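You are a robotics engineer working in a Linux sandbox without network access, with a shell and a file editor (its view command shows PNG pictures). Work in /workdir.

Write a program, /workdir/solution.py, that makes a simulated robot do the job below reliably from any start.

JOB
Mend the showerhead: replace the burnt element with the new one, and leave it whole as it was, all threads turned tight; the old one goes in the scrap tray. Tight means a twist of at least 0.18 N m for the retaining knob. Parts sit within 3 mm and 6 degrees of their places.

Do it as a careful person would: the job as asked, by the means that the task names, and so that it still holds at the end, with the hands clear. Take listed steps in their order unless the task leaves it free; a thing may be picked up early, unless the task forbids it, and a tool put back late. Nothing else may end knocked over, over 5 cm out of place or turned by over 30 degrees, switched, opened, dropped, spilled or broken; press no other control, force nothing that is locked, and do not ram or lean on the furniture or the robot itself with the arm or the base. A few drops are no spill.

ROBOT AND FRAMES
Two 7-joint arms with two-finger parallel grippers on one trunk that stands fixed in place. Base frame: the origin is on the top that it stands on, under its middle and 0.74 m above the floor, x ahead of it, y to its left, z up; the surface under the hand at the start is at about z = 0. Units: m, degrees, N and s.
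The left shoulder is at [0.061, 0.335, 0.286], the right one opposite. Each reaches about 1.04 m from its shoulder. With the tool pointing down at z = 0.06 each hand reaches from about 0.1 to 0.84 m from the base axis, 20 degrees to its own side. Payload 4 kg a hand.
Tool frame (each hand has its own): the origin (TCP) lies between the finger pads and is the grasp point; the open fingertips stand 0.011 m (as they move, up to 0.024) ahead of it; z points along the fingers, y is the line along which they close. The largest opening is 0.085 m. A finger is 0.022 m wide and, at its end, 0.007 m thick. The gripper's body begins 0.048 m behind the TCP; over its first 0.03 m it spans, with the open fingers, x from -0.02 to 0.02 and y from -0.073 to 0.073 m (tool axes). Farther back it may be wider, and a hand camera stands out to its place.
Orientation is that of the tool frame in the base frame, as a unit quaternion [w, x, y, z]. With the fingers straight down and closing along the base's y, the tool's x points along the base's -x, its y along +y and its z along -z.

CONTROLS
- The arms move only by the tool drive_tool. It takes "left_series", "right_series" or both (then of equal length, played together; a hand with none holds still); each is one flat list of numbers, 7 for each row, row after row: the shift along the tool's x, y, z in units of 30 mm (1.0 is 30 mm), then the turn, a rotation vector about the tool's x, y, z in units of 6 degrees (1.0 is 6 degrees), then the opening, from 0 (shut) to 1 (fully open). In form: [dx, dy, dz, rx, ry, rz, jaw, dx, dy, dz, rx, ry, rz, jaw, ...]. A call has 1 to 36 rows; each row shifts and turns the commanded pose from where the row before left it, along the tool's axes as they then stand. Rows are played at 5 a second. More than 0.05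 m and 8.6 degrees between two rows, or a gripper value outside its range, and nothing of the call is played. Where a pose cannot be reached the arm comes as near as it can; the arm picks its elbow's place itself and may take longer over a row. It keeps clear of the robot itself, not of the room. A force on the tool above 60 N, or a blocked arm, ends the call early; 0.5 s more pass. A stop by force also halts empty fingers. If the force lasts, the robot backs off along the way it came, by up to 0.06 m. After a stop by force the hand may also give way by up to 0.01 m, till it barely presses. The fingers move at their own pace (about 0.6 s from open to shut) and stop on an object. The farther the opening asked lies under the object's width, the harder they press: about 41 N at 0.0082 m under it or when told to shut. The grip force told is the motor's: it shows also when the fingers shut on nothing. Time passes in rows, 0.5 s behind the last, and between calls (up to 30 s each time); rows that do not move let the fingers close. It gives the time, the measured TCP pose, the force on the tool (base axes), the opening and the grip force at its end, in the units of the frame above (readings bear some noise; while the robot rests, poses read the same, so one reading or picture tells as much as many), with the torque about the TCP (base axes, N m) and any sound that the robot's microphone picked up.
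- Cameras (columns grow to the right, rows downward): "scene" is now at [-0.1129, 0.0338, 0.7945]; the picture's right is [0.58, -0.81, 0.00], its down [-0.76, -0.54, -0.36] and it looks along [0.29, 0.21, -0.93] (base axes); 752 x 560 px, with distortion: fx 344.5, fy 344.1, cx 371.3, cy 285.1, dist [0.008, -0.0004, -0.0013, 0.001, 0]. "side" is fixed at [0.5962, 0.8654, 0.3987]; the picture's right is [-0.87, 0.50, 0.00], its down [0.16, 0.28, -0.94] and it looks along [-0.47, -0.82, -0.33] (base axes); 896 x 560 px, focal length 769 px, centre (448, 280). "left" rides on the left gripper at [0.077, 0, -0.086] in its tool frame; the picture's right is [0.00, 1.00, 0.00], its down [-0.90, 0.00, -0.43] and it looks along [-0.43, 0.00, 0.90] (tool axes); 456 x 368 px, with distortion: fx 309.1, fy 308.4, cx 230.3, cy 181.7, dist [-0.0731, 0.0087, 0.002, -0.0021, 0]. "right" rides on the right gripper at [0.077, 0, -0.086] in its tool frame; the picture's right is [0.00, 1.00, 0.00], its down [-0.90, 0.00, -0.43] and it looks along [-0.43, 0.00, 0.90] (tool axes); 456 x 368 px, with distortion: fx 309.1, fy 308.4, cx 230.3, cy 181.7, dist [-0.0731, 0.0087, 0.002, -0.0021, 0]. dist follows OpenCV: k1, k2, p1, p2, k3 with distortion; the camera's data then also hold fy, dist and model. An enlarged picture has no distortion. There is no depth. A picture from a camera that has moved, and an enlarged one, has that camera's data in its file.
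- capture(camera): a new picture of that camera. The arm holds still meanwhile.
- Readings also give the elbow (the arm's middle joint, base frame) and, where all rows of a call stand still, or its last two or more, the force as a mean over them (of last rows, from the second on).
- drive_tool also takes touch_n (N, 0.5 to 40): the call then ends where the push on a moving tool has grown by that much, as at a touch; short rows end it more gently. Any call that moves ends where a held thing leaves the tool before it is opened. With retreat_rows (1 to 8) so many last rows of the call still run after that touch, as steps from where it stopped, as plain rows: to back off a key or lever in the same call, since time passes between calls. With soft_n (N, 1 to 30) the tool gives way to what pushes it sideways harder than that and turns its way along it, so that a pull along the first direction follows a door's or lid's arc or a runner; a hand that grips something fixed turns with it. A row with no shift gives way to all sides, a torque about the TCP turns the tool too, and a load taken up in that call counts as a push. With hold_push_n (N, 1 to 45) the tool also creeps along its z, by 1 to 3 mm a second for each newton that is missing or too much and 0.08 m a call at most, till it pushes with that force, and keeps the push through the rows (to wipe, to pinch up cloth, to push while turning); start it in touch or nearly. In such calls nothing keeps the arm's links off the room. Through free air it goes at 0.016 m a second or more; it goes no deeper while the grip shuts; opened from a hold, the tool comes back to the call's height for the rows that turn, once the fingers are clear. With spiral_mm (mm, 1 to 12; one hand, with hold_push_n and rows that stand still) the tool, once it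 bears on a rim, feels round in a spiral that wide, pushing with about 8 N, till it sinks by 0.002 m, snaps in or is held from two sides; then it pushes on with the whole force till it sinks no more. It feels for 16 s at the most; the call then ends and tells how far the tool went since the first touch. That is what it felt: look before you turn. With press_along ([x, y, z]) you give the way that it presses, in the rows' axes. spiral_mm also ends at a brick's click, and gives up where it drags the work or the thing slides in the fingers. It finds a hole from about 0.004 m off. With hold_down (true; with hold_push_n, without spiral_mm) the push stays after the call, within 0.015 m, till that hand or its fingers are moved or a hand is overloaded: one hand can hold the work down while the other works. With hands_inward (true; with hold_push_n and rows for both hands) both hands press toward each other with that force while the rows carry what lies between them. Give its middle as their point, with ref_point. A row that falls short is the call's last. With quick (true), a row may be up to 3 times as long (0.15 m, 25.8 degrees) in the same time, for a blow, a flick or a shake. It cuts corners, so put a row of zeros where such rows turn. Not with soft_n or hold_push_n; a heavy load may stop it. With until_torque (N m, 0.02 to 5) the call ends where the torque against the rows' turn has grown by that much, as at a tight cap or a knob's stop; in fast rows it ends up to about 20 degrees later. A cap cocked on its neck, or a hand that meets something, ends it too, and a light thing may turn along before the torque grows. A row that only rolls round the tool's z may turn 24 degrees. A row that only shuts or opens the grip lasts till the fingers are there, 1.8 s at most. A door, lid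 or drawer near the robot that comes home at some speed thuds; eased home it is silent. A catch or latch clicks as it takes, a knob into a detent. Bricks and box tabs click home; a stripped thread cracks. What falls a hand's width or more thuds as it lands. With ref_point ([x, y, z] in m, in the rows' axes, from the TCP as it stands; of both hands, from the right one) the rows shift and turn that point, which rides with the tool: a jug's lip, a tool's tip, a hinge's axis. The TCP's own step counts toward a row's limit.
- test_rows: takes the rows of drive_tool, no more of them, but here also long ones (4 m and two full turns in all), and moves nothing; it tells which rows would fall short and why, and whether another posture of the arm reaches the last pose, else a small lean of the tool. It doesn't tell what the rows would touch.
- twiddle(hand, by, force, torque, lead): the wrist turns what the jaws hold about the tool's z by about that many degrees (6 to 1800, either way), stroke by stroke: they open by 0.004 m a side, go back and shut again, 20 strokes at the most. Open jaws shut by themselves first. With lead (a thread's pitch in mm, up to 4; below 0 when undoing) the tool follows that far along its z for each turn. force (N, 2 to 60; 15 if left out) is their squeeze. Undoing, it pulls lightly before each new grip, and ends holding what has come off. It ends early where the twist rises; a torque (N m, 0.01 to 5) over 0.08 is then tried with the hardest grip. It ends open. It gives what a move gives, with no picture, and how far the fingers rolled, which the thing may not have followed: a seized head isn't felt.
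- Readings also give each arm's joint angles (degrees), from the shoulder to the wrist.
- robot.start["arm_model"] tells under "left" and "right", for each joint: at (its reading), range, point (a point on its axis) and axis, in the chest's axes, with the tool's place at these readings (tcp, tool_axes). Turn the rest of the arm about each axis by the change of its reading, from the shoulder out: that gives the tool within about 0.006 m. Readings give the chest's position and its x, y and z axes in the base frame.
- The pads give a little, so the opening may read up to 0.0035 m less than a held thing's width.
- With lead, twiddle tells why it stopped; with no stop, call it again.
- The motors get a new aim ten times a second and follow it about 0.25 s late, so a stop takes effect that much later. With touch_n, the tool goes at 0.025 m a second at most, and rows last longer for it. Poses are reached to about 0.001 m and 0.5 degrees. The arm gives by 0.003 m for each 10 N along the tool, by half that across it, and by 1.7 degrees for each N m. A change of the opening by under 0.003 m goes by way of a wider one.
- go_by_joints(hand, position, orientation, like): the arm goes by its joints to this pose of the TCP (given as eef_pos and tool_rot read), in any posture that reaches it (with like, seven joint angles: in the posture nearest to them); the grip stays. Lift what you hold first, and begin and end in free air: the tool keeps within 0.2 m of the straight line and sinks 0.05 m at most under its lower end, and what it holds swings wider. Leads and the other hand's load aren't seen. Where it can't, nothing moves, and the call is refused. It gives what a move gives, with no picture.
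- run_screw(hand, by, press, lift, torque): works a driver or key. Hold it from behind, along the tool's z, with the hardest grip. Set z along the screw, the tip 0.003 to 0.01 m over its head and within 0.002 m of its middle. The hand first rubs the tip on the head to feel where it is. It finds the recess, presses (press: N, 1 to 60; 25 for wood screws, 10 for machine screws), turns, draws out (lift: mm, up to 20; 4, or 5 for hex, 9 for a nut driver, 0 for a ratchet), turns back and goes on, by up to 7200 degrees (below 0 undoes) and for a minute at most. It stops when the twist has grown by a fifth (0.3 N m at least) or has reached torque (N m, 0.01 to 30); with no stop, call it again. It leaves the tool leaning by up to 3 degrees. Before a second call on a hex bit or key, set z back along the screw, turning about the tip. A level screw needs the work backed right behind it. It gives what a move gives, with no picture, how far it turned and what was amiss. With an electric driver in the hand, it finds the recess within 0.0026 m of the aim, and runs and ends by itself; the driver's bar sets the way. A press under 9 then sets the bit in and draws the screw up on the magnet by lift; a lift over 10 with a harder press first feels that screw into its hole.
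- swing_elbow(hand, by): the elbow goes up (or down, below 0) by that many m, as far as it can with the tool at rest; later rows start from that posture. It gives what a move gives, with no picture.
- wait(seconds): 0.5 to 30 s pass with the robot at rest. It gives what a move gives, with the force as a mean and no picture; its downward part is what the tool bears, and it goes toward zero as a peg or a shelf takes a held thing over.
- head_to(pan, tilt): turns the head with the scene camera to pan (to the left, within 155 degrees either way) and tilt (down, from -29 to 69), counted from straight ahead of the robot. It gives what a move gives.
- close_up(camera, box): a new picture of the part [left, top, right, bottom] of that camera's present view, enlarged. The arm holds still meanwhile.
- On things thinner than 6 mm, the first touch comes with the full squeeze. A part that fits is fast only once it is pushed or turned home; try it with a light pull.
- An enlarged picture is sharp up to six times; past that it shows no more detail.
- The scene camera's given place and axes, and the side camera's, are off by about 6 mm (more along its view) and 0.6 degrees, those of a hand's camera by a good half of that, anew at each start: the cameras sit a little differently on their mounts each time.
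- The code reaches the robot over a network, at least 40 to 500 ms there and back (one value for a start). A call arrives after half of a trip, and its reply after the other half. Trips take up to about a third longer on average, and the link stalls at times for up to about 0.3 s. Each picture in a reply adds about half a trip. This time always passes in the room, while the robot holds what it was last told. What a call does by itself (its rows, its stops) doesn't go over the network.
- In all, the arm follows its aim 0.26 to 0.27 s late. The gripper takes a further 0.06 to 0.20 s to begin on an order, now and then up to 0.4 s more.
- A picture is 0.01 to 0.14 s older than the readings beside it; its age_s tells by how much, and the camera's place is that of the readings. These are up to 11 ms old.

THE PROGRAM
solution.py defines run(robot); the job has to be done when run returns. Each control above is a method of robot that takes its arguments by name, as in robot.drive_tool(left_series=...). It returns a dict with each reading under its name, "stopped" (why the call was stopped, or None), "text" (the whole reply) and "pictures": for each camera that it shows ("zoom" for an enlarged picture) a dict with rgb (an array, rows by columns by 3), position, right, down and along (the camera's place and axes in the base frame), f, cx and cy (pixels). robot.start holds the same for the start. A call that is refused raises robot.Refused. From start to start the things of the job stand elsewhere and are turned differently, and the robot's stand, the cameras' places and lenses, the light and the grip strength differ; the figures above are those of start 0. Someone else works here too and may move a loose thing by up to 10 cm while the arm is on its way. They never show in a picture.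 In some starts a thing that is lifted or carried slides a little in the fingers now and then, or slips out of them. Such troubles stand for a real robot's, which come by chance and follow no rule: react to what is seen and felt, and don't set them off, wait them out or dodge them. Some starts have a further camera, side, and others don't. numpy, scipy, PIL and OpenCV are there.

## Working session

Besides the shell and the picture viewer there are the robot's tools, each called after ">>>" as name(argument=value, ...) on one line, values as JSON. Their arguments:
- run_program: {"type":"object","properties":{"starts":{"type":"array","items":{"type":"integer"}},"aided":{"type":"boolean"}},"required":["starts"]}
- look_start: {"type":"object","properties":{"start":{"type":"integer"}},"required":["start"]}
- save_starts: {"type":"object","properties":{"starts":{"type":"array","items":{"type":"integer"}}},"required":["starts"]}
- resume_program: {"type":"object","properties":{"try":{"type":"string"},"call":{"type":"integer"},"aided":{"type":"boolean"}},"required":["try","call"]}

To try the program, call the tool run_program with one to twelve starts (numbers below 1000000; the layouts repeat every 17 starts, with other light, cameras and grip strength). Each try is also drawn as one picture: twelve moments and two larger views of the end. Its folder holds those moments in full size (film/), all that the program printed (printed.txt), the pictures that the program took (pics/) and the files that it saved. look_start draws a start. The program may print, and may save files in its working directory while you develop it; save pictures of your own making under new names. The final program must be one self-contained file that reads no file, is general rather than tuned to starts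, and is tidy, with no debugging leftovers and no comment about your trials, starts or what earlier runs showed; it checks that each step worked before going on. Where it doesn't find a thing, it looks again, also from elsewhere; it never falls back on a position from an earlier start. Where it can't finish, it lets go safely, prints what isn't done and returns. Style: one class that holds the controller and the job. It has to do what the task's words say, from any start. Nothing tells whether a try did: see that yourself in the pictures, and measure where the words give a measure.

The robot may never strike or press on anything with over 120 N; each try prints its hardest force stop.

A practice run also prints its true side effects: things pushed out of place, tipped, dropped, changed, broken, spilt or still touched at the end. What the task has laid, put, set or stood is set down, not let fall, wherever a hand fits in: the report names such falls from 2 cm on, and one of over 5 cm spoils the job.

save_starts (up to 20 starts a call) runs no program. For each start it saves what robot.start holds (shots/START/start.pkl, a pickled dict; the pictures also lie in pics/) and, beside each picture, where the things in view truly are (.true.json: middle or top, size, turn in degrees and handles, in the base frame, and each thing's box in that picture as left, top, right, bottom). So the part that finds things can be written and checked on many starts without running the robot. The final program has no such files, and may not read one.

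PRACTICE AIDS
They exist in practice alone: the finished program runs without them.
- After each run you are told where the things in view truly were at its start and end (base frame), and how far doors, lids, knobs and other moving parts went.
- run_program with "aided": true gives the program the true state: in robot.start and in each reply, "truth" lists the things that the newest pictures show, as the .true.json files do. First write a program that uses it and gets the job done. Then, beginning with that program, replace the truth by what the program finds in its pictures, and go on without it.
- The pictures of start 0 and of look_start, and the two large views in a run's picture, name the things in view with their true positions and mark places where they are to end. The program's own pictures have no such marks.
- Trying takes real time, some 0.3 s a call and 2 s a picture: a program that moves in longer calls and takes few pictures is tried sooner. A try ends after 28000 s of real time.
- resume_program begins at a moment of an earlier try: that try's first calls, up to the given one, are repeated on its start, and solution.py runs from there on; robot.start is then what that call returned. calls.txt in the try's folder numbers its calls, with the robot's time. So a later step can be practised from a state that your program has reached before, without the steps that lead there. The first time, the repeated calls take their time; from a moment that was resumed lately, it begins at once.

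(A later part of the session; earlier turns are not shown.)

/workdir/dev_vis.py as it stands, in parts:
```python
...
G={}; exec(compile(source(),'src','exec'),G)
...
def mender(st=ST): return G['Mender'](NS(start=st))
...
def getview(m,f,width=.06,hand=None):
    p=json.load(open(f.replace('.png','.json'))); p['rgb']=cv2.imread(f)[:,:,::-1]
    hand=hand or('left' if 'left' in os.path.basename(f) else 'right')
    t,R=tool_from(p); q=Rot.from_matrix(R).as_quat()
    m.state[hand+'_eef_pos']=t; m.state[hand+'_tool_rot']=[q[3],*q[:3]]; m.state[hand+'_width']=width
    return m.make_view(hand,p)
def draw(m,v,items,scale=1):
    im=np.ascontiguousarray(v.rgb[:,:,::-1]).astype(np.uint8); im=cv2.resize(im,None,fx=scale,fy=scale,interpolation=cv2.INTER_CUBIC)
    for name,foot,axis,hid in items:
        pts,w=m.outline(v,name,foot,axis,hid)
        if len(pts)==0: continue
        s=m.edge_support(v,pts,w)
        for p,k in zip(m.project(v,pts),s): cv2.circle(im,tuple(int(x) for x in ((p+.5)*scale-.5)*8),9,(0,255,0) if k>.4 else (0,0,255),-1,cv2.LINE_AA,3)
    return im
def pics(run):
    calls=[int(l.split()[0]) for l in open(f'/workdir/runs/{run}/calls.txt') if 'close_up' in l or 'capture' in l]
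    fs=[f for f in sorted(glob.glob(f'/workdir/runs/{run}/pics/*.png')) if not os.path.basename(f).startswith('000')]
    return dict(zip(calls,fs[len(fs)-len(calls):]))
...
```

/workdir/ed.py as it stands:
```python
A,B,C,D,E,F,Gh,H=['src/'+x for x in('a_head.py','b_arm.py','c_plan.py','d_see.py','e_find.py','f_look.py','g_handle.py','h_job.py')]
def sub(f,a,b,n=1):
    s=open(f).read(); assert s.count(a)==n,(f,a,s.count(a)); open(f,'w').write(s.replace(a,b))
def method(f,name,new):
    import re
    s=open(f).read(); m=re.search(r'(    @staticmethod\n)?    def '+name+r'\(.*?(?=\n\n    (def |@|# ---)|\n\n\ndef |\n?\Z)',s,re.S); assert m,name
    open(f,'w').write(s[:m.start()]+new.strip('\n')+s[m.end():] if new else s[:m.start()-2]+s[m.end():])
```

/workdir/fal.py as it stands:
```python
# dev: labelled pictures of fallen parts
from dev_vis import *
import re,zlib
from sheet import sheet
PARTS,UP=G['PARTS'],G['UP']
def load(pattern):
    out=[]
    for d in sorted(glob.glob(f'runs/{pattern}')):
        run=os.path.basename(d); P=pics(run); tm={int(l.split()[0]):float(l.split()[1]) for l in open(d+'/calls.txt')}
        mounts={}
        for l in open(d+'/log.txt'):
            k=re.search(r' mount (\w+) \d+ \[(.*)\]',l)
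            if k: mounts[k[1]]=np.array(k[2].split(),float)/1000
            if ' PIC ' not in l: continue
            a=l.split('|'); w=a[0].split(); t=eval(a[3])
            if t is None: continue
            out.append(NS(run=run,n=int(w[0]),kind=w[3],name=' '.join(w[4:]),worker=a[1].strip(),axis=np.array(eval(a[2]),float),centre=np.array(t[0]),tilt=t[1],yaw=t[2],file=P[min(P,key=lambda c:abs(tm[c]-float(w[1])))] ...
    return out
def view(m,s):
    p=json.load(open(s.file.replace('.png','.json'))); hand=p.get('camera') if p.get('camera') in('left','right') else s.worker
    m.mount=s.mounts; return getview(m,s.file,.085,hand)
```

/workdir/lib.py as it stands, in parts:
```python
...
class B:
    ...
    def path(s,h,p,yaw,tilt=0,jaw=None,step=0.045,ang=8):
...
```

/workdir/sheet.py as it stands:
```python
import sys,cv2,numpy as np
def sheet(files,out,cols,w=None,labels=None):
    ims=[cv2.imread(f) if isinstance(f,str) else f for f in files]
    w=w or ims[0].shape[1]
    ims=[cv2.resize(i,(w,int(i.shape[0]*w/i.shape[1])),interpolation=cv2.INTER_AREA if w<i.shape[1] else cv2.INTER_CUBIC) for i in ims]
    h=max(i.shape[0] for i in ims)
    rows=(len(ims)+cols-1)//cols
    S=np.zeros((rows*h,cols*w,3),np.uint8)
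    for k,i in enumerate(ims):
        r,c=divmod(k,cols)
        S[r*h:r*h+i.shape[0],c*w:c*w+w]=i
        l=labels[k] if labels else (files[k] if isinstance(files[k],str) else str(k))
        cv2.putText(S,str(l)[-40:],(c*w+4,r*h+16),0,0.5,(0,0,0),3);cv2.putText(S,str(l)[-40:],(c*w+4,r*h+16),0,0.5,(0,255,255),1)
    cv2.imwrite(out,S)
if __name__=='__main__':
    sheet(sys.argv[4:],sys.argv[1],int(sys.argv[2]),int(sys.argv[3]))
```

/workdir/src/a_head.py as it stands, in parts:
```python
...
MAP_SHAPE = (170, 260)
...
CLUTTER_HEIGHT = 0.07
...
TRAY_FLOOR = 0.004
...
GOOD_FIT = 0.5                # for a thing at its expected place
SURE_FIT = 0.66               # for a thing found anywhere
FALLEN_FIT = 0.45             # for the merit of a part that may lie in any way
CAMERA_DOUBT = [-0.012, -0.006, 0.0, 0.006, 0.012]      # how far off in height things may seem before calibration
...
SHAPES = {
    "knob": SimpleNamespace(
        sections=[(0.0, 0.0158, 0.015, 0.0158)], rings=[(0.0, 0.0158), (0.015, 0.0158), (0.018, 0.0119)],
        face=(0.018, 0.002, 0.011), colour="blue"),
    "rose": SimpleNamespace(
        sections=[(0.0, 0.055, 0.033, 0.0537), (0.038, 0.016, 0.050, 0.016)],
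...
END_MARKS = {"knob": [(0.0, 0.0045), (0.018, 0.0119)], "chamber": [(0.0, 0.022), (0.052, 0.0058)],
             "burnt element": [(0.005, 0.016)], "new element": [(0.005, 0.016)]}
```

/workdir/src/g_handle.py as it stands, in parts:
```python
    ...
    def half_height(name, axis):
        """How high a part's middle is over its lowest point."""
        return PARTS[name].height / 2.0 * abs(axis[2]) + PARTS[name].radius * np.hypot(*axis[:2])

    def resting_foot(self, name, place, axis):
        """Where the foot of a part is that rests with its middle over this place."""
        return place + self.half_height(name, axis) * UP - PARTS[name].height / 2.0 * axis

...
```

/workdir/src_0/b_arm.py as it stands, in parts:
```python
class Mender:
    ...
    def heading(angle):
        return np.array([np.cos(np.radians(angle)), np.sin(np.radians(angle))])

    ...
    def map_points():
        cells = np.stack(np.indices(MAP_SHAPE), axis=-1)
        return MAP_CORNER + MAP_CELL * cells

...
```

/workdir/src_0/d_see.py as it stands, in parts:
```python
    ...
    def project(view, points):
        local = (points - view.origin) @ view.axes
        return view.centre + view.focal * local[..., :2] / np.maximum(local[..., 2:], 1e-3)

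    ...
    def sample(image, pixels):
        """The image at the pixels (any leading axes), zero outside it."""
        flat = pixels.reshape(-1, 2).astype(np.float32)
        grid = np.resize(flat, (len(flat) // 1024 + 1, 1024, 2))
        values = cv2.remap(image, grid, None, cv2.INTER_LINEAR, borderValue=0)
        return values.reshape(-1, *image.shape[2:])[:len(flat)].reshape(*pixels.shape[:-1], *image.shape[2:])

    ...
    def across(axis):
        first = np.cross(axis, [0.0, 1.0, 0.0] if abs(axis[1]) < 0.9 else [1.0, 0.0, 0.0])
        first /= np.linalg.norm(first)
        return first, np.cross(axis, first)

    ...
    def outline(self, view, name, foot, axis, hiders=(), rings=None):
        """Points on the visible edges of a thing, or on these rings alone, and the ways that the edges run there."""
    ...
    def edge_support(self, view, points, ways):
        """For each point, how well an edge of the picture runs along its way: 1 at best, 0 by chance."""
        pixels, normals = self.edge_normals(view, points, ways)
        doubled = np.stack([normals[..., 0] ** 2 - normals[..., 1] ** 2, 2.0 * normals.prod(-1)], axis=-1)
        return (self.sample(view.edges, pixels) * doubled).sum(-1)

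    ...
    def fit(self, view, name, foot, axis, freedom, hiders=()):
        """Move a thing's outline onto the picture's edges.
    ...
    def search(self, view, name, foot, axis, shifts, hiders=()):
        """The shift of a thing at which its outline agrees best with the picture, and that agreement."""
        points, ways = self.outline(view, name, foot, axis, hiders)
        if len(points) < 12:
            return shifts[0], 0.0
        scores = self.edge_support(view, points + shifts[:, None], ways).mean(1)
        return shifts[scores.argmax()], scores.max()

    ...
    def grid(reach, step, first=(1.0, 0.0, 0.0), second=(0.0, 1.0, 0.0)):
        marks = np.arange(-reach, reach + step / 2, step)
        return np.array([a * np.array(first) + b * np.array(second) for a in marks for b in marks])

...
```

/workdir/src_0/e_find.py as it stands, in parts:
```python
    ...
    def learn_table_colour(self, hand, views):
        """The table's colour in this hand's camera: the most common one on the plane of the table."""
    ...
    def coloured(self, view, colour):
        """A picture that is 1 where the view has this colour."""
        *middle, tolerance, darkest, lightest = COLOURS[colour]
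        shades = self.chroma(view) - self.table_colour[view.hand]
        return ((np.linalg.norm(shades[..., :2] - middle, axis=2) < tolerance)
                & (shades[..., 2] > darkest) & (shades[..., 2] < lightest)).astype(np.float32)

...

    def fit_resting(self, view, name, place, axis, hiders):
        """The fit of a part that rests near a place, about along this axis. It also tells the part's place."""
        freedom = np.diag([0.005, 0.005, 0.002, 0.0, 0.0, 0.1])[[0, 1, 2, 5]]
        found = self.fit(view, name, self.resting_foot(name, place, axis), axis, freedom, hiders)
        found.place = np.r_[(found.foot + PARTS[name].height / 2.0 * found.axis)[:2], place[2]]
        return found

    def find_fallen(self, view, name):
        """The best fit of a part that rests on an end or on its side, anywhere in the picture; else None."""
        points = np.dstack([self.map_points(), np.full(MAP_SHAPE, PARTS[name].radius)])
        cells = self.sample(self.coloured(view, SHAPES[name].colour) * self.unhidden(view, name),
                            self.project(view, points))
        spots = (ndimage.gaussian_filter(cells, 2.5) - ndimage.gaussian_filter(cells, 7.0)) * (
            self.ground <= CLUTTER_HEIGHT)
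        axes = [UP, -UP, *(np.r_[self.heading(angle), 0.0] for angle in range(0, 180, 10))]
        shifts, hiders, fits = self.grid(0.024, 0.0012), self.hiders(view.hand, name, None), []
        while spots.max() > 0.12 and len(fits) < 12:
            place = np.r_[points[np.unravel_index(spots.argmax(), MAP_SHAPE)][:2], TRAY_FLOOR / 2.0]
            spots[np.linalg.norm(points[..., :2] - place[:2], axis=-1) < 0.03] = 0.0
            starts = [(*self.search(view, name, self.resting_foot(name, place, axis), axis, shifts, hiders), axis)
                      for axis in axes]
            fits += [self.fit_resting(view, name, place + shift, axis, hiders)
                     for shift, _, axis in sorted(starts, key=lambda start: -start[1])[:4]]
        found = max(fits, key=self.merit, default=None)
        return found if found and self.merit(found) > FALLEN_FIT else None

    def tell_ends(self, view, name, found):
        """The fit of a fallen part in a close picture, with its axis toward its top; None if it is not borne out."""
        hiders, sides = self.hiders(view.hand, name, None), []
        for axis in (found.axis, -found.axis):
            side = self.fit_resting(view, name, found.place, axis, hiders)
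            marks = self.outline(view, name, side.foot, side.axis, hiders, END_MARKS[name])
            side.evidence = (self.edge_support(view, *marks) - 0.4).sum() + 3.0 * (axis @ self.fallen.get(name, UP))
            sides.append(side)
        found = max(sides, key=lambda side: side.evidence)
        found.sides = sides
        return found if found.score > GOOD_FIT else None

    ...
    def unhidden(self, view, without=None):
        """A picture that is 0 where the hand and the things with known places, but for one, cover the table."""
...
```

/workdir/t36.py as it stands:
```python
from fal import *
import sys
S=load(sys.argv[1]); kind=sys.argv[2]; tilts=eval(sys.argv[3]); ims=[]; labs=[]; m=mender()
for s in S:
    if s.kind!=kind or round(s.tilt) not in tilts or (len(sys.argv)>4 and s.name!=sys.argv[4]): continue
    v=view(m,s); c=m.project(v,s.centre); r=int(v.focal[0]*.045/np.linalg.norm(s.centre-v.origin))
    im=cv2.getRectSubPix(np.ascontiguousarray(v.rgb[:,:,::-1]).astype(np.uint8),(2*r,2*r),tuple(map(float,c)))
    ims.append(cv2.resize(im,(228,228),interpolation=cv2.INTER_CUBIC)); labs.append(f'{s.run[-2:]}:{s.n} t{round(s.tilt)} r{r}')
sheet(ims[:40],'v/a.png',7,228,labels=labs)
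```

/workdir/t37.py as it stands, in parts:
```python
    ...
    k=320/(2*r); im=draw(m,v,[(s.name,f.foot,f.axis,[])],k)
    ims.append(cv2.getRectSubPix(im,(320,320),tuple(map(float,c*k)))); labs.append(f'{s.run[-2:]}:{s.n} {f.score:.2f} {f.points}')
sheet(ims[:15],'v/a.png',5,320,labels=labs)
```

```bash
cd /workdir; cat > e17.py <<'E'
from ed import *
method(E,'fit_resting','''
    def fit_resting(self, view, name, place, axis):
        """The fit of a part that rests near a place, about along this axis. It also tells the part's place."""
        foot, hiders = self.resting_foot(name, place, axis), self.hiders(view.hand, name, None)
        foot = foot + self.search(view, name, foot, axis, self.grid(0.003, 0.0005), hiders)[0]
        found = self.fit(view, name, foot, axis, np.diag([0.005, 0.005, 0.002, 0.0, 0.0, 0.1])[[0, 1, 2, 5]], hiders)
        found.place = np.r_[(found.foot + PARTS[name].height / 2.0 * found.axis)[:2], place[2]]
        return found

    def contour(self, view, name, middle, axis):
        """Points round the contour of a plain cylinder of a part's size, evenly spread in the picture."""
        part, (first, second) = PARTS[name], self.across(axis)
        angles = np.linspace(0.0, 2.0 * np.pi, 24, endpoint=False)[:, None]
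        ring = middle + part.radius * (np.cos(angles) * first + np.sin(angles) * second)
        corners = np.vstack([ring - part.height / 2.0 * axis, ring + part.height / 2.0 * axis])
        hull = cv2.convexHull(self.project(view, corners).astype(np.float32), returnPoints=False).ravel()
        corners = corners[np.r_[hull, hull[0]]]
        lengths = np.r_[0.0, np.linalg.norm(np.diff(self.project(view, corners), axis=0), axis=1).cumsum()]
        return np.array([np.interp(np.linspace(0.0, lengths[-1], 37), lengths, column) for column in corners.T]).T

    def match_contour(self, view, name, place, axis, colour, shown):
        """Where near a place a part that rests along this axis best fills a patch of its colour, and how well."""
        middle, shifts = place + self.half_height(name, axis) * UP, self.grid(0.021, 0.0015)
        corners = self.contour(view, name, middle, axis)
        points, ways = (corners[1:] + corners[:-1]) / 2.0, np.diff(corners, axis=0) / 0.004
        inside, edge, outside = (self.project(view, middle + size * (points - middle) + shifts[:, None])
                                 for size in (0.8, 1.0, 1.2))
        weights = self.sample(shown, edge)
        agreement = (self.sample(colour, inside) - self.sample(colour, outside)
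                     + self.edge_support(view, points + shifts[:, None], ways))
        scores = 0.5 * (weights * agreement).sum(1) / (0.8 * weights.sum(1) + 0.2 * len(points))
        return SimpleNamespace(score=scores.max(), place=place + shifts[scores.argmax()], axis=axis)
''')
method(E,'find_fallen','''
    def find_fallen(self, view, name):
        """Whatever in a picture may be a part that rests on an end or on its side, the most likely first."""
        colour, shown = self.coloured(view, SHAPES[name].colour), self.unhidden(view, name)
        points = np.dstack([self.map_points(), np.full(MAP_SHAPE, PARTS[name].radius)])
        cells = self.sample(colour * shown, self.project(view, points))
        spots = ndimage.gaussian_filter(cells, 2.5) - ndimage.gaussian_filter(cells, 7.0)
        spots[self.ground > CLUTTER_HEIGHT] = 0.0
        axes = [UP, *(np.r_[self.heading(angle), 0.0] for angle in range(0, 180, 10))]
        matches = []
        while spots.max() > 0.12 and len(matches) < 5:
            place = np.r_[points[np.unravel_index(spots.argmax(), MAP_SHAPE)][:2], TRAY_FLOOR / 2.0]
            spots[np.linalg.norm(points[..., :2] - place[:2], axis=-1) < 0.03] = 0.0
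            matches.append(max((self.match_contour(view, name, place, axis, colour, shown) for axis in axes),
                               key=lambda match: match.score))
        return sorted((match for match in matches if match.score > FALLEN_FIT), key=lambda match: -match.score)
''')
method(E,'tell_ends','''
    def tell_ends(self, view, name, match):
        """The fit of a fallen part in a close picture, with its axis toward its top; None if it is not borne out."""
        hiders, fits = self.hiders(view.hand, name, None), []
        for axis in (match.axis, -match.axis):
            found = self.fit_resting(view, name, match.place, axis)
            found = self.fit_resting(view, name, found.place, found.axis)
            marks = self.outline(view, name, found.foot, found.axis, hiders, END_MARKS[name])
            evidence = (self.edge_support(view, *marks) - 0.4).sum() + 3.0 * (axis @ self.fallen.get(name, UP))
            fits.append((evidence, found))
        found = max(fits, key=lambda fit: fit[0])[1]
        return found if found.score > GOOD_FIT else None
''')
E
python e17.py; cat > t35.py <<'E'
from fal import *
import sys,time
G['FALLEN_FIT']=0
S=load(sys.argv[1]); kind=sys.argv[2]; ims=[]; labs=[]; run=None
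for s in S:
    if s.kind!=kind or (len(sys.argv)>3 and s.name!=sys.argv[3]): continue
    if s.run!=run:
        run=s.run; m=mender(); P=pics(run); fs=[P[c] for c in sorted(P)][:8]
        for h in('left','right'): m.learn_table_colour(h,[getview(m,f,.085,h) for f in fs if h in os.path.basename(f)])
        if os.path.exists(f'v/map{run[9:]}.pkl'): pass
    v=view(m,s); t=time.time()
    L=m.find_fallen(v,s.name); t=time.time()-t
    good=[f for f in L if np.linalg.norm((f.place-s.centre)[:2])<.012]; f=good[0] if good else None
    others=[(round(o.score,2),o.place[:2].round(2).tolist()) for o in L if not any(o is g for g in good)][:2]
    if f is None: print(s.run,s.n,s.tilt,'NONE',others); ims.append(draw(m,v,[])); labs.append('none'); continue
    ax=s.axis if s.tilt==90 else UP
    ang=np.degrees(np.arccos(np.clip(abs(f.axis@ax),-1,1)))
    print(s.run,s.n,s.name,s.tilt,'err',((f.place-s.centre)[:2]*1000).round(1),'ang',round(ang),'score',round(f.score,2),others,f'{t:.1f}s','BAD' if ang>10 or f is not L[0] else '')
if ims: sheet(ims[:12],'v/a.png',4,456,labels=labs)
E
python t35.py '031_*' far;  python t35.py '031_*' near | awk '{print $1,$2,$5,$0}' | cut -d' ' -f4- | cut -c1-130
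```

```text
031_start1 53 new element 0 err [ 0.5 -1. ] ang 0 score 0.9 [(0.59, [0.04, 0.01]), (0.5, [0.06, 0.59])] 0.8s 
031_start2 57 new element 0 err [1.  0.5] ang 0 score 0.96 [(0.51, [0.36, 0.54]), (0.43, [0.04, 0.02])] 0.8s 
031_start2 79 new element 0 err [-2.5 -0.5] ang 0 score 0.86 [(0.63, [0.3, -0.07]), (0.5, [0.67, -0.55])] 0.8s 
031_start2 101 new element 90 err [-2. -1.] ang 0 score 0.86 [(0.53, [0.25, -0.25]), (0.51, [0.33, -0.2])] 0.9s 
031_start2 123 new element 180 err [-2. -2.] ang 0 score 0.92 [(0.61, [0.3, -0.06]), (0.44, [0.19, -0.17])] 0.8s 
031_start2 132 new element 180 err [-2.  -1.5] ang 0 score 0.98 [(0.48, [0.48, -0.34]), (0.44, [0.49, -0.17])] 0.8s 
031_start2 151 new element 90 err [1.  0.5] ang 4 score 0.87 [(0.54, [0.2, -0.06]), (0.53, [0.2, -0.07])] 0.8s 
031_start2 173 new element 0 err [-1.5  1. ] ang 0 score 0.95 [(0.51, [0.49, -0.36]), (0.49, [0.15, -0.15])] 0.8s 
031_start3 74 new element 90 err [-1.5 -1.5] ang 3 score 0.87 [(0.68, [0.26, 0.12]), (0.55, [0.12, 0.05])] 0.8s 
031_start3 96 new element 180 err [-1.  0.] ang 0 score 0.99 [(0.52, [0.58, -0.13]), (0.47, [0.46, -0.58])] 0.8s 
031_start3 105 new element 180 err [-1.  0.] ang 0 score 0.95 [(0.53, [0.37, -0.58]), (0.46, [0.18, 0.06])] 0.8s 
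031_start3 128 new element 90 err [-0.5 -0.5] ang 3 score 0.86 [(0.68, [0.26, 0.12]), (0.51, [0.12, 0.04])] 0.8s 
031_start3 150 new element 0 err [-3.   0.5] ang 0 score 0.94 [(0.51, [0.37, -0.58]), (0.47, [0.47, 0.18])] 0.8s 
031_start4 57 new element 0 err [ 0.5 -2. ] ang 0 score 0.75 [(0.65, [0.36, -0.07]), (0.49, [-0.01, 0.04])] 0.7s 
031_start4 73 0 NONE [(0.79, [0.36, -0.07]), (0.48, [0.5, 0.06])]
031_start4 95 new element 0 err [-2.   1.5] ang 0 score 0.97 [(0.54, [0.24, -0.14]), (0.4, [0.57, -0.4])] 0.7s 
031_start4 117 new element 90 err [-2.   1.5] ang 2 score 0.87 [(0.67, [0.36, -0.06]), (0.51, [0.5, 0.06])] 0.7s 
031_start5 71 new element 90 err [-1.  0.] ang 2 score 0.91 [(0.54, [0.47, -0.54]), (0.45, [-0.07, -0.22])] 0.7s 
031_start5 93 new element 180 err [-1.5 -0.5] ang 0 score 0.94 [(0.5, [0.57, 0.22]), (0.46, [0.39, -0.53])] 0.7s 
031_start5 102 new element 180 err [ 0.  -0.5] ang 0 score 0.94 [(0.5, [0.44, -0.53]), (0.47, [0.57, 0.15])] 0.8s 
031_start5 123 new element 90 err [0. 0.] ang 6 score 0.87 [(0.52, [0.32, -0.53]), (0.5, [0.04, -0.02])] 0.8s 
031_start6 74 new element 90 err [0.  0.5] ang 4 score 0.87 [(0.6, [0.02, 0.01]), (0.58, [0.23, 0.04])] 0.8s 
031_start6 97 new element 180 err [ 1. -1.] ang 0 score 0.99 [(0.49, [0.09, 0.04]), (0.47, [0.1, 0.06])] 0.8s 
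031_start6 106 new element 180 err [0.5 2. ] ang 0 score 0.94 [(0.7, [0.24, 0.04]), (0.46, [0.46, -0.03])] 0.8s 
031_start6 128 new element 90 err [-0.5  0.5] ang 0 score 0.87 [(0.7, [0.23, 0.04]), (0.67, [0.23, 0.04])] 0.8s 
031_start6 150 new element 0 err [ 0.  -1.5] ang 0 score 0.93 [(0.74, [0.24, 0.04]), (0.49, [0.46, -0.22])] 0.8s 
031_start6 171 new element 90 err [ 1. -3.] ang 90 score 0.92 [(0.29, [0.03, 0.64]), (0.25, [-0.0, 0.63])] 0.8s BAD
031_start7 56 new element 0 err [-1.5  0. ] ang 0 score 0.85 [(0.42, [0.18, -0.11]), (0.36, [0.18, -0.1])] 0.8s 
031_start7 78 new element 0 err [-1.   1.5] ang 0 score 0.98 [(0.53, [0.53, -0.11]), (0.49, [0.16, -0.14])] 0.7s 
031_start7 103 new element 90 err [-0.5  2.5] ang 4 score 0.89 [(0.55, [0.14, -0.14]), (0.4, [0.15, -0.15])] 0.8s 
031_start7 125 new element 180 err [-1.5  4.5] ang 0 score 0.97 [(0.68, [0.27, -0.04]), (0.47, [0.17, -0.18])] 0.8s 
031_start7 134 new element 180 err [0. 3.] ang 0 score 0.95 [(0.64, [0.27, -0.05]), (0.5, [0.52, -0.01])] 0.8s 
031_start7 156 new element 90 err [-0.5  3. ] ang 2 score 0.92 [(0.46, [0.52, -0.27]), (0.45, [0.53, -0.17])] 0.8s 
031_start7 178 new element 0 err [-0.5  3.5] ang 0 score 0.93 [(0.49, [0.24, -0.1]), (0.45, [0.15, -0.12])] 0.8s 
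031_start7 202 new element 0 err [-0.5  0.5] ang 0 score 0.83 [(0.6, [0.17, -0.12]), (0.59, [0.18, -0.12])] 0.8s 
031_start8 57 new element 0 err [ 3.  -0.5] ang 0 score 0.97 [(0.57, [0.0, -0.03]), (0.51, [-0.08, -0.07])] 0.8s 
031_start8 80 new element 90 err [-2.5  2. ] ang 1 score 0.87 [(0.71, [0.27, -0.02]), (0.61, [0.57, 0.15])] 0.8s 
031_start8 133 new element 90 err [-1.  1.] ang 1 score 0.91 [(0.74, [0.27, -0.02]), (0.55, [0.57, 0.15])] 0.8s 
031_start8 155 new element 0 err [-3.   1.5] ang 0 score 0.96 [(0.69, [0.27, -0.02]), (0.59, [0.01, -0.03])] 0.7s 
031_start8 179 new element 0 err [-2.  0.] ang 0 score 0.99 [(0.54, [0.03, 0.02]), (0.49, [0.28, -0.04])] 0.7s 
031_start1 50 new element 0 err [1.  0.5] ang 0 score 0.79 [] 0.3s 
031_start2 51 new element 0 err [0. 1.] ang 0 score 0.93 [(0.44, [0.19, 0.24])] 0.5s 
031_start2 54 new element 0 err [0. 1.] ang 0 score 0.93 [] 0.4s 
031_start2 73 new element 0 err [0. 0.] ang 0 score 0.9 [(0.39, [0.37, -0.12])] 0.5s 
031_start2 76 new element 0 err [-1.   0.5] ang 0 score 0.9 [(0.65, [0.48, -0.14]), (0.37, [0.4, -0.13])] 0.6s 
031_start2 95 new element 90 err [0.5 0.5] ang 0 score 0.81 [(0.4, [0.04, 0.13])] 0.5s 
031_start2 98 new element 90 err [-0.5  0.5] ang 0 score 0.74 [] 0.3s 
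031_start2 117 new element 180 err [-0.5  0. ] ang 0 score 0.94 [(0.39, [0.31, -0.22])] 0.5s 
031_start2 120 new element 180 err [-2.   0.5] ang 0 score 0.93 [(0.42, [0.34, -0.23])] 0.5s 
031_start2 126 new element 180 err [-0.5  0. ] ang 0 score 0.95 [(0.4, [0.31, -0.21])] 0.5s 
031_start2 129 new element 180 err [-2.  0.] ang 0 score 0.88 [] 0.3s 
031_start2 148 new element 90 err [-0.5 -1. ] ang 4 score 0.74 [] 0.3s 
031_start2 167 new element 0 err [-0.5  0. ] ang 0 score 0.96 [(0.38, [0.31, -0.23])] 0.5s 
031_start2 170 new element 0 err [-1.  0.] ang 0 score 0.89 [] 0.3s 
031_start2 191 new element 90 err [-0.5 -0.5] ang 90 score 0.76 [(0.41, [0.18, 0.3])] 0.5s BAD
031_start2 194 new element 90 err [-0.5 -1.5] ang 90 score 0.78 [] 0.4s BAD
031_start3 48 new element 0 err [1. 0.] ang 0 score 0.94 [] 0.3s 
031_start3 51 0 NONE []
031_start3 68 new element 90 err [1.5 0. ] ang 3 score 0.76 [(0.34, [0.4, 0.04])] 0.3s 
031_start3 71 new element 90 err [0.5 1.5] ang 3 score 0.75 [] 0.5s 
031_start3 90 new element 180 err [1.5 1. ] ang 0 score 0.87 [(0.42, [0.36, 0.01])] 0.5s 
031_start3 93 new element 180 err [-1.   1.5] ang 0 score 0.91 [] 0.3s 
031_start3 99 new element 180 err [1. 0.] ang 0 score 0.9 [] 0.3s 
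031_start3 102 new element 180 err [-0.5  0.5] ang 0 score 0.93 [] 0.3s 
031_start3 122 new element 90 err [1.  0.5] ang 3 score 0.73 [] 0.3s 
031_start3 125 new element 90 err [-0.5  2.5] ang 3 score 0.72 [(0.39, [0.4, 0.03])] 0.5s 
031_start3 144 new element 0 err [2. 0.] ang 0 score 0.9 [] 0.3s 
031_start3 147 new element 0 err [ 0.  -0.5] ang 0 score 0.85 [] 0.3s 
031_start3 168 new element 0 err [ 1.  -0.5] ang 0 score 0.84 [(0.26, [0.21, 0.27])] 0.5s 
031_start3 171 new element 0 err [ 2.5 -2. ] ang 0 score 0.91 [] 0.3s 
031_start4 51 new element 0 err [-1. -1.] ang 0 score 0.86 [] 0.2s 
031_start4 54 0 NONE []
031_start4 67 new element 0 err [-0.5  1.5] ang 0 score 0.51 [] 0.2s 
031_start4 70 0 NONE []
031_start4 89 new element 0 err [2.5 1.5] ang 0 score 0.94 [(0.6, [0.32, -0.12]), (0.41, [0.38, -0.18])] 0.7s 
031_start4 92 new element 0 err [-0.5  2. ] ang 0 score 0.93 [] 0.3s 
031_start4 111 new element 90 err [2. 3.] ang 2 score 0.74 [] 0.3s 
031_start4 114 new element 90 err [-1.   1.5] ang 2 score 0.74 [] 0.3s 
031_start5 49 new element 0 err [-1.   3.5] ang 0 score 0.78 [(0.31, [0.25, 0.54])] 0.5s 
031_start5 65 new element 90 err [0.5 0. ] ang 2 score 0.79 [] 0.3s 
031_start5 68 new element 90 err [-1.  1.] ang 2 score 0.73 [(0.33, [0.24, -0.35])] 0.5s 
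031_start5 87 new element 180 err [0.5 0. ] ang 0 score 0.92 [] 0.3s 
031_start5 90 new element 180 err [-1.   0.5] ang 0 score 0.88 [(0.39, [0.35, -0.04])] 0.5s 
031_start5 96 new element 180 err [0.5 0.5] ang 0 score 0.93 [] 0.3s 
031_start5 99 new element 180 err [-1.5  0.5] ang 0 score 0.91 [(0.41, [0.35, -0.04])] 0.5s 
031_start5 120 new element 90 err [2.5 2. ] ang 5 score 0.75 [] 0.3s 
031_start5 141 new element 0 err [0.5 1. ] ang 0 score 0.9 [(0.37, [0.27, 0.24])] 0.5s 
031_start5 144 new element 0 err [-1.5  0.5] ang 0 score 0.89 [] 0.3s 
031_start5 162 new element 0 err [0.5 1.5] ang 0 score 0.98 [] 0.2s 
031_start6 53 new element 0 err [-1. -3.] ang 0 score 0.82 [] 0.2s 
031_start6 71 new element 90 err [ 1. -1.] ang 4 score 0.72 [] 0.3s 
031_start6 91 new element 180 err [ 0.5 -3. ] ang 0 score 0.93 [(0.43, [0.24, -0.06])] 0.5s 
031_start6 94 new element 180 err [ 1.  -1.5] ang 0 score 0.93 [] 0.3s 
031_start6 100 new element 180 err [ 0. -3.] ang 0 score 0.91 [] 0.3s 
031_start6 103 new element 180 err [ 1.5 -0.5] ang 0 score 0.93 [] 0.3s 
031_start6 122 new element 90 err [ 1.  -3.5] ang 0 score 0.76 [] 0.3s 
031_start6 125 new element 90 err [ 1.  -1.5] ang 0 score 0.76 [(0.26, [0.34, -0.04])] 0.5s 
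031_start6 144 new element 0 err [ 1.5 -3.5] ang 0 score 0.9 [] 0.5s 
031_start6 147 new element 0 err [ 2.5 -1. ] ang 0 score 0.93 [(0.4, [0.23, -0.08])] 0.5s 
031_start6 168 new element 90 err [-1.  -3.5] ang 90 score 0.72 [] 0.3s BAD
031_start7 50 new element 0 err [-0.5 -2. ] ang 0 score 0.82 [] 0.2s 
031_start7 53 new element 0 err [ 0.5 -0.5] ang 0 score 0.82 [] 0.2s 
031_start7 72 new element 0 err [2.5 0.5] ang 0 score 0.89 [(0.59, [0.24, -0.13])] 0.5s 
031_start7 75 new element 0 err [-0.5  2. ] ang 0 score 0.92 [(0.39, [0.32, -0.21])] 0.5s 
031_start7 97 new element 90 err [1. 1.] ang 4 score 0.7 [] 0.3s 
031_start7 100 new element 90 err [-0.5  2. ] ang 4 score 0.76 [(0.33, [0.36, -0.19])] 0.5s 
031_start7 119 new element 180 err [3.5 0. ] ang 0 score 0.89 [(0.39, [0.43, -0.14])] 0.5s 
031_start7 122 new element 180 err [0.  2.5] ang 0 score 0.94 [(0.59, [0.52, -0.16]), (0.59, [0.52, -0.17])] 0.8s 
031_start7 128 new element 180 err [3.5 1.5] ang 0 score 0.83 [(0.39, [0.43, -0.14])] 0.5s 
031_start7 131 new element 180 err [0. 2.] ang 0 score 0.96 [(0.6, [0.52, -0.16]), (0.59, [0.52, -0.16])] 0.6s 
031_start7 150 new element 90 err [2.5 0. ] ang 2 score 0.82 [] 0.3s 
031_start7 153 new element 90 err [-0.5  2.5] ang 2 score 0.83 [(0.52, [0.38, -0.19])] 0.5s 
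031_start7 172 new element 0 err [1.5 0.5] ang 0 score 0.95 [(0.59, [0.24, -0.14]), (0.4, [0.32, -0.2])] 0.6s 
031_start7 175 new element 0 err [-0.5  2.5] ang 0 score 0.94 [] 0.3s 
031_start7 196 new element 0 err [ 0.  -0.5] ang 0 score 0.74 [] 0.2s 
031_start7 199 0 NONE []
031_start8 51 new element 0 err [0. 2.] ang 0 score 0.95 [(0.6, [0.19, 0.07])] 0.5s 
031_start8 54 new element 0 err [ 2.  -0.5] ang 0 score 0.93 [(0.4, [0.14, 0.16])] 0.5s 
031_start8 74 new element 90 err [1. 0.] ang 1 score 0.78 [] 0.3s 
031_start8 77 new element 90 err [-2.  2.] ang 1 score 0.67 [] 0.3s 
031_start8 127 new element 90 err [1.5 1.5] ang 1 score 0.83 [] 0.4s 
031_start8 130 new element 90 err [-1.   0.5] ang 1 score 0.74 [] 0.4s 
031_start8 149 new element 0 err [1.  2.5] ang 0 score 0.93 [(0.58, [0.22, 0.06]), (0.38, [0.28, 0.07])] 0.7s 
031_start8 152 new element 0 err [-2.5  1.5] ang 0 score 0.93 [] 0.4s 
031_start8 173 new element 0 err [0.5 1. ] ang 0 score 0.9 [(0.42, [0.17, 0.16])] 0.4s 
031_start8 176 new element 0 err [-2.5 -0.5] ang 0 score 0.93 [] 0.2s 
```

```bash
cd /workdir; python - <<'E'
from ed import *
sub(A,"FALLEN_FIT = 0.45             # for the merit of a part that may lie in any way","FALLEN_FIT = 0.55             # for the contour of a part that may lie in any way")
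E
cat > t39.py <<'E'
from fal import *
import sys,time
S=load(sys.argv[1]); ims=[]; labs=[]; run=None
for s in S:
    if s.kind!='near' or (len(sys.argv)>2 and s.name!=sys.argv[2]): continue
    if s.run!=run:
        run=s.run; m=mender(); P=pics(run); fs=[P[c] for c in sorted(P)][:8]
        for h in('left','right'): m.learn_table_colour(h,[getview(m,f,.085,h) for f in fs if h in os.path.basename(f)])
    v=view(m,s); L=m.find_fallen(v,s.name)
    if not L: continue
    o=[]; m.fallen={s.name:0*UP}
    for axis in (L[0].axis,-L[0].axis):
        f=m.fit_resting(v,s.name,L[0].place,axis); f=m.fit_resting(v,s.name,f.place,f.axis)
        mk=m.outline(v,s.name,f.foot,f.axis,[],G['END_MARKS'][s.name])
        o.append((round(float(f.axis@s.axis)),round(float((m.edge_support(v,*mk)-.4).sum()),1),len(mk[0]),round(f.score,2)))
    o.sort(reverse=True); f=m.tell_ends(v,s.name,L[0])
    bad=f is None or (s.axis.any() and f.axis@s.axis<.99)
    print(s.run[-6:],s.n,s.tilt,o,f and ((f.place-s.centre)[:2]*1000).round(1),'BAD' if bad else '')
    if bad and f: ims.append(draw(m,v,[(s.name,f.foot,f.axis,[])])); labs.append(f'{s.run[-2:]}:{s.n}')
if ims: sheet(ims[:12],'v/a.png',4,456,labels=labs)
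E
python t39.py '031_*'
```

```text
start1 50 0 [(1, 5.9, 16, 0.92), (-1, -0.6, 14, 0.86)] [1.1 0.5] 
start2 51 0 [(1, 3.6, 17, 0.91), (-1, -1.2, 15, 0.85)] [-0.7  0.4] 
start2 54 0 [(1, 6.5, 16, 0.88), (-1, -1.1, 14, 0.89)] [-0.5  1.4] 
start2 73 0 [(1, 5.9, 17, 0.91), (-1, -0.6, 15, 0.84)] [-1.4  0.4] 
start2 76 0 [(1, 8.2, 17, 0.93), (-1, -1.1, 15, 0.86)] [-1.  -0.6] 
start2 95 90 [(1, 7.8, 15, 0.87), (-1, -5.0, 17, 0.76)] [-0.7  0.5] 
start2 98 90 [(1, 7.8, 17, 0.83), (-1, -5.0, 15, 0.79)] [-0.2 -0.3] 
start2 117 180 [(1, 8.6, 15, 0.87), (-1, 5.9, 17, 0.86)] [-1.5  0.2] 
start2 120 180 [(1, 8.1, 15, 0.89), (-1, 6.7, 17, 0.85)] [-1.4 -0.8] 
start2 126 180 [(1, 8.4, 15, 0.88), (-1, 6.3, 17, 0.86)] [-1.6  0. ] 
start2 129 180 [(1, 7.8, 15, 0.89), (-1, 6.4, 16, 0.87)] [-1.2 -1. ] 
start2 148 90 [(1, 5.6, 17, 0.82), (-1, -7.3, 15, 0.7)] [-0.2  0.3] 
start2 167 0 [(1, 5.3, 17, 0.9), (-1, 0.5, 15, 0.86)] [-1.3  0.3] 
start2 170 0 [(1, 6.4, 17, 0.9), (-1, -0.6, 15, 0.86)] [-1.1 -0.7] 
start2 191 90 [(0, 7.1, 15, 0.84), (0, -4.0, 17, 0.75)] [-1.  0.] 
start2 194 90 [(0, 7.5, 15, 0.83), (0, -3.1, 17, 0.76)] [0.1 0.4] 
start3 48 0 [(1, 5.8, 17, 0.91), (-1, -0.2, 15, 0.87)] [ 0.3 -0.5] 
start3 68 90 [(1, 7.1, 17, 0.77), (-1, -18.1, 21, 0.68)] [0.5 0.1] 
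start3 71 90 [(1, 8.8, 17, 0.82), (-1, -3.3, 16, 0.79)] [-0.1 -0.3] 
start3 90 180 [(1, 8.1, 15, 0.88), (-1, 5.6, 17, 0.86)] [-0.3 -0.2] 
start3 93 180 [(1, 7.9, 15, 0.86), (-1, 7.0, 17, 0.86)] [-0.3 -0.2] 
start3 99 180 [(1, 7.9, 15, 0.88), (-1, 5.3, 17, 0.86)] [-0.1 -0.1] 
start3 102 180 [(1, 7.9, 15, 0.86), (-1, 6.3, 17, 0.87)] [-0.1 -1. ] 
start3 122 90 [(1, 6.3, 23, 0.75), (-1, -9.4, 17, 0.73)] [0.8 0.4] 
start3 125 90 [(1, 8.2, 16, 0.87), (-1, -3.8, 17, 0.82)] [0.5 0. ] 
start3 144 0 [(1, 4.7, 17, 0.92), (-1, -0.9, 15, 0.83)] [ 0.4 -0.7] 
start3 147 0 [(1, 7.7, 17, 0.92), (-1, -1.0, 15, 0.85)] [ 0.1 -0.7] 
start3 168 0 [(0, 6.7, 17, 0.93), (0, -0.2, 15, 0.87)] [ 0.7 -0.8] 
start3 171 0 [(0, 6.2, 17, 0.93), (0, -0.0, 15, 0.89)] [ 0.5 -0.8] 
start4 51 0 [(1, 6.8, 16, 0.87), (-1, -0.2, 15, 0.86)] [0.4 0.4] 
start4 89 0 [(1, 6.2, 16, 0.94), (-1, -0.5, 15, 0.89)] [1.3 1. ] 
start4 92 0 [(1, 7.5, 16, 0.92), (-1, -0.4, 15, 0.9)] [-0.1  1.1] 
start4 111 90 [(1, 7.2, 17, 0.82), (-1, -3.0, 16, 0.79)] [0.5 1.2] 
start4 114 90 [(1, 4.8, 18, 0.79), (-1, -7.9, 17, 0.78)] [-0.5  0.4] 
start5 49 0 [(1, 2.2, 16, 0.29), (-1, 3.8, 15, 0.37)] None BAD
start5 65 90 [(1, 6.5, 17, 0.81), (-1, -6.8, 15, 0.75)] [-0.9  0.3] 
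start5 68 90 [(1, 7.0, 15, 0.84), (-1, -3.8, 17, 0.77)] [-1.1 -0.7] 
start5 87 180 [(1, 8.1, 15, 0.88), (-1, 5.7, 16, 0.88)] [-0.8 -0.3] 
start5 90 180 [(1, 8.1, 15, 0.87), (-1, 6.0, 17, 0.88)] [-0.7 -0.7] 
start5 96 180 [(1, 8.3, 15, 0.87), (-1, 5.7, 16, 0.86)] [-0.7 -0.4] 
start5 99 180 [(1, 8.2, 15, 0.85), (-1, 6.0, 17, 0.88)] [-0.6 -0.9] 
start5 120 90 [(1, 4.7, 16, 0.76), (-1, -7.4, 17, 0.75)] [-0.4 -0.2] 
start5 141 0 [(1, 5.6, 16, 0.93), (-1, -0.6, 14, 0.87)] [-1.1  0.2] 
start5 144 0 [(1, 8.2, 16, 0.92), (-1, -1.0, 15, 0.88)] [-1.  -0.9] 
start5 162 0 [(0, 8.8, 15, 0.99), (0, 0.0, 0, 0.97)] [-0.1  1.3] 
start6 53 0 [(1, 6.5, 17, 0.9), (-1, -1.0, 15, 0.86)] [-0.9 -1.5] 
start6 71 90 [(1, 6.4, 15, 0.82), (-1, -4.6, 17, 0.71)] [ 1.6 -1.4] 
start6 91 180 [(1, 8.0, 15, 0.93), (-1, 4.8, 16, 0.88)] [-0.4 -2.4] 
start6 94 180 [(1, 7.8, 14, 0.92), (-1, 6.3, 16, 0.9)] [ 0.8 -2. ] 
start6 100 180 [(1, 7.4, 14, 0.93), (-1, 5.2, 16, 0.88)] [-0.3 -2.3] 
start6 103 180 [(1, 7.8, 14, 0.91), (-1, 6.1, 16, 0.89)] [ 0.9 -1.9] 
start6 122 90 [(1, 6.3, 15, 0.81), (-1, -4.7, 17, 0.73)] [-0.3 -2.5] 
start6 125 90 [(1, 8.8, 17, 0.83), (-1, -3.9, 15, 0.82)] [ 0.6 -2.1] 
start6 144 0 [(1, 7.3, 16, 0.93), (-1, -1.1, 14, 0.88)] [ 0.3 -1.8] 
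start6 147 0 [(1, 4.4, 16, 0.94), (-1, -1.6, 14, 0.88)] [ 1.4 -1.7] 
start6 168 90 [(0, 6.8, 17, 0.87), (0, -2.1, 15, 0.82)] [-0.3 -1.7] 
start7 50 0 [(1, 6.9, 17, 0.89), (-1, 0.1, 15, 0.85)] [0.5 0.2] 
start7 53 0 [(1, 7.3, 16, 0.86), (-1, 0.2, 15, 0.83)] [-0.2 -0.2] 
start7 72 0 [(1, 5.1, 16, 0.92), (-1, -0.7, 14, 0.88)] [1.3 0.6] 
start7 75 0 [(1, 7.6, 16, 0.92), (-1, -1.1, 14, 0.9)] [-0.   1.1] 
start7 97 90 [(1, 3.7, 15, 0.77), (-1, -8.5, 17, 0.7)] [0.7 0.3] 
start7 100 90 [(1, 7.3, 15, 0.86), (-1, -2.4, 17, 0.78)] [-0.1  0.7] 
start7 119 180 [(1, 7.1, 14, 0.87), (-1, 6.7, 16, 0.87)] [1.3 0.4] 
start7 122 180 [(1, 6.7, 14, 0.92), (-1, 6.5, 16, 0.88)] [0.6 1. ] 
start7 128 180 [(1, 7.2, 14, 0.88), (-1, 7.1, 16, 0.88)] [1.4 0.7] 
start7 131 180 [(1, 6.6, 14, 0.92), (-1, 6.6, 16, 0.89)] [0.6 0.5] 
start7 150 90 [(1, 5.8, 15, 0.82), (-1, -6.6, 17, 0.72)] [0.9 0.4] 
start7 153 90 [(1, 6.8, 17, 0.84), (-1, -3.3, 15, 0.78)] [-0.1  0.9] 
start7 172 0 [(1, 5.0, 16, 0.92), (-1, -0.2, 14, 0.89)] [0.8 0.7] 
start7 175 0 [(1, 7.4, 16, 0.91), (-1, -0.8, 15, 0.9)] [0. 1.] 
start7 196 0 [(0, 4.9, 17, 0.85), (0, -0.8, 15, 0.76)] [0.8 0.1] 
start8 51 0 [(1, 5.7, 16, 0.92), (-1, -1.2, 14, 0.9)] [-0.1  0.9] 
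start8 54 0 [(1, 6.1, 16, 0.92), (-1, -0.7, 14, 0.87)] [ 0.7 -0.2] 
start8 74 90 [(1, 6.2, 17, 0.82), (-1, -17.0, 20, 0.64)] [0.3 0.8] 
start8 77 90 [(1, 7.5, 17, 0.82), (-1, -2.9, 16, 0.79)] [-1.3  0. ] 
start8 127 90 [(1, 5.7, 17, 0.81), (-1, -14.3, 17, 0.67)] [0.5 0.3] 
start8 130 90 [(1, 8.3, 15, 0.85), (-1, -2.8, 17, 0.77)] [-0.8 -0.1] 
start8 149 0 [(1, 5.6, 17, 0.91), (-1, -0.3, 15, 0.89)] [-0.1  0.8] 
start8 152 0 [(1, 7.1, 17, 0.9), (-1, 0.1, 15, 0.86)] [-1.1 -0. ] 
start8 173 0 [(0, 7.3, 16, 0.92), (0, 0.0, 15, 0.88)] [-0.2  0.5] 
start8 176 0 [(0, 7.0, 16, 0.92), (0, -0.7, 14, 0.88)] [-1.3 -0.6] 
```

```bash
cd /workdir; python t36.py '031_start[27]' near '[0,180]'; python - <<'E'
import cv2
im=cv2.imread('/workdir/v/a.png'); print(im.shape)
E
cat > t40.py <<'E'
from fal import *
import sys
S=load('031_start7'); m=mender(); ims=[]
for s in S:
    if s.n in (119,131,72) and s.kind=='near':
        v=view(m,s)
        for sg in (1,-1):
            f=m.fit_resting(v,s.name,np.r_[s.centre[:2],.002],sg*s.axis)
            im=draw(m,v,[(s.name,f.foot,f.axis,[])],2)
            pts,w=m.outline(v,s.name,f.foot,f.axis,[],G['END_MARKS'][s.name])
            for p in m.project(v,pts): cv2.circle(im,tuple(int(x*2+.5) for x in p),2,(255,0,0),-1)
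            ims.append(cv2.getRectSubPix(im,(400,400),tuple(map(float,2*m.project(v,s.centre)))))
sheet(ims,'v/b.png',4,400)
E
python t40.py
```

```text
(912, 1596, 3)
```

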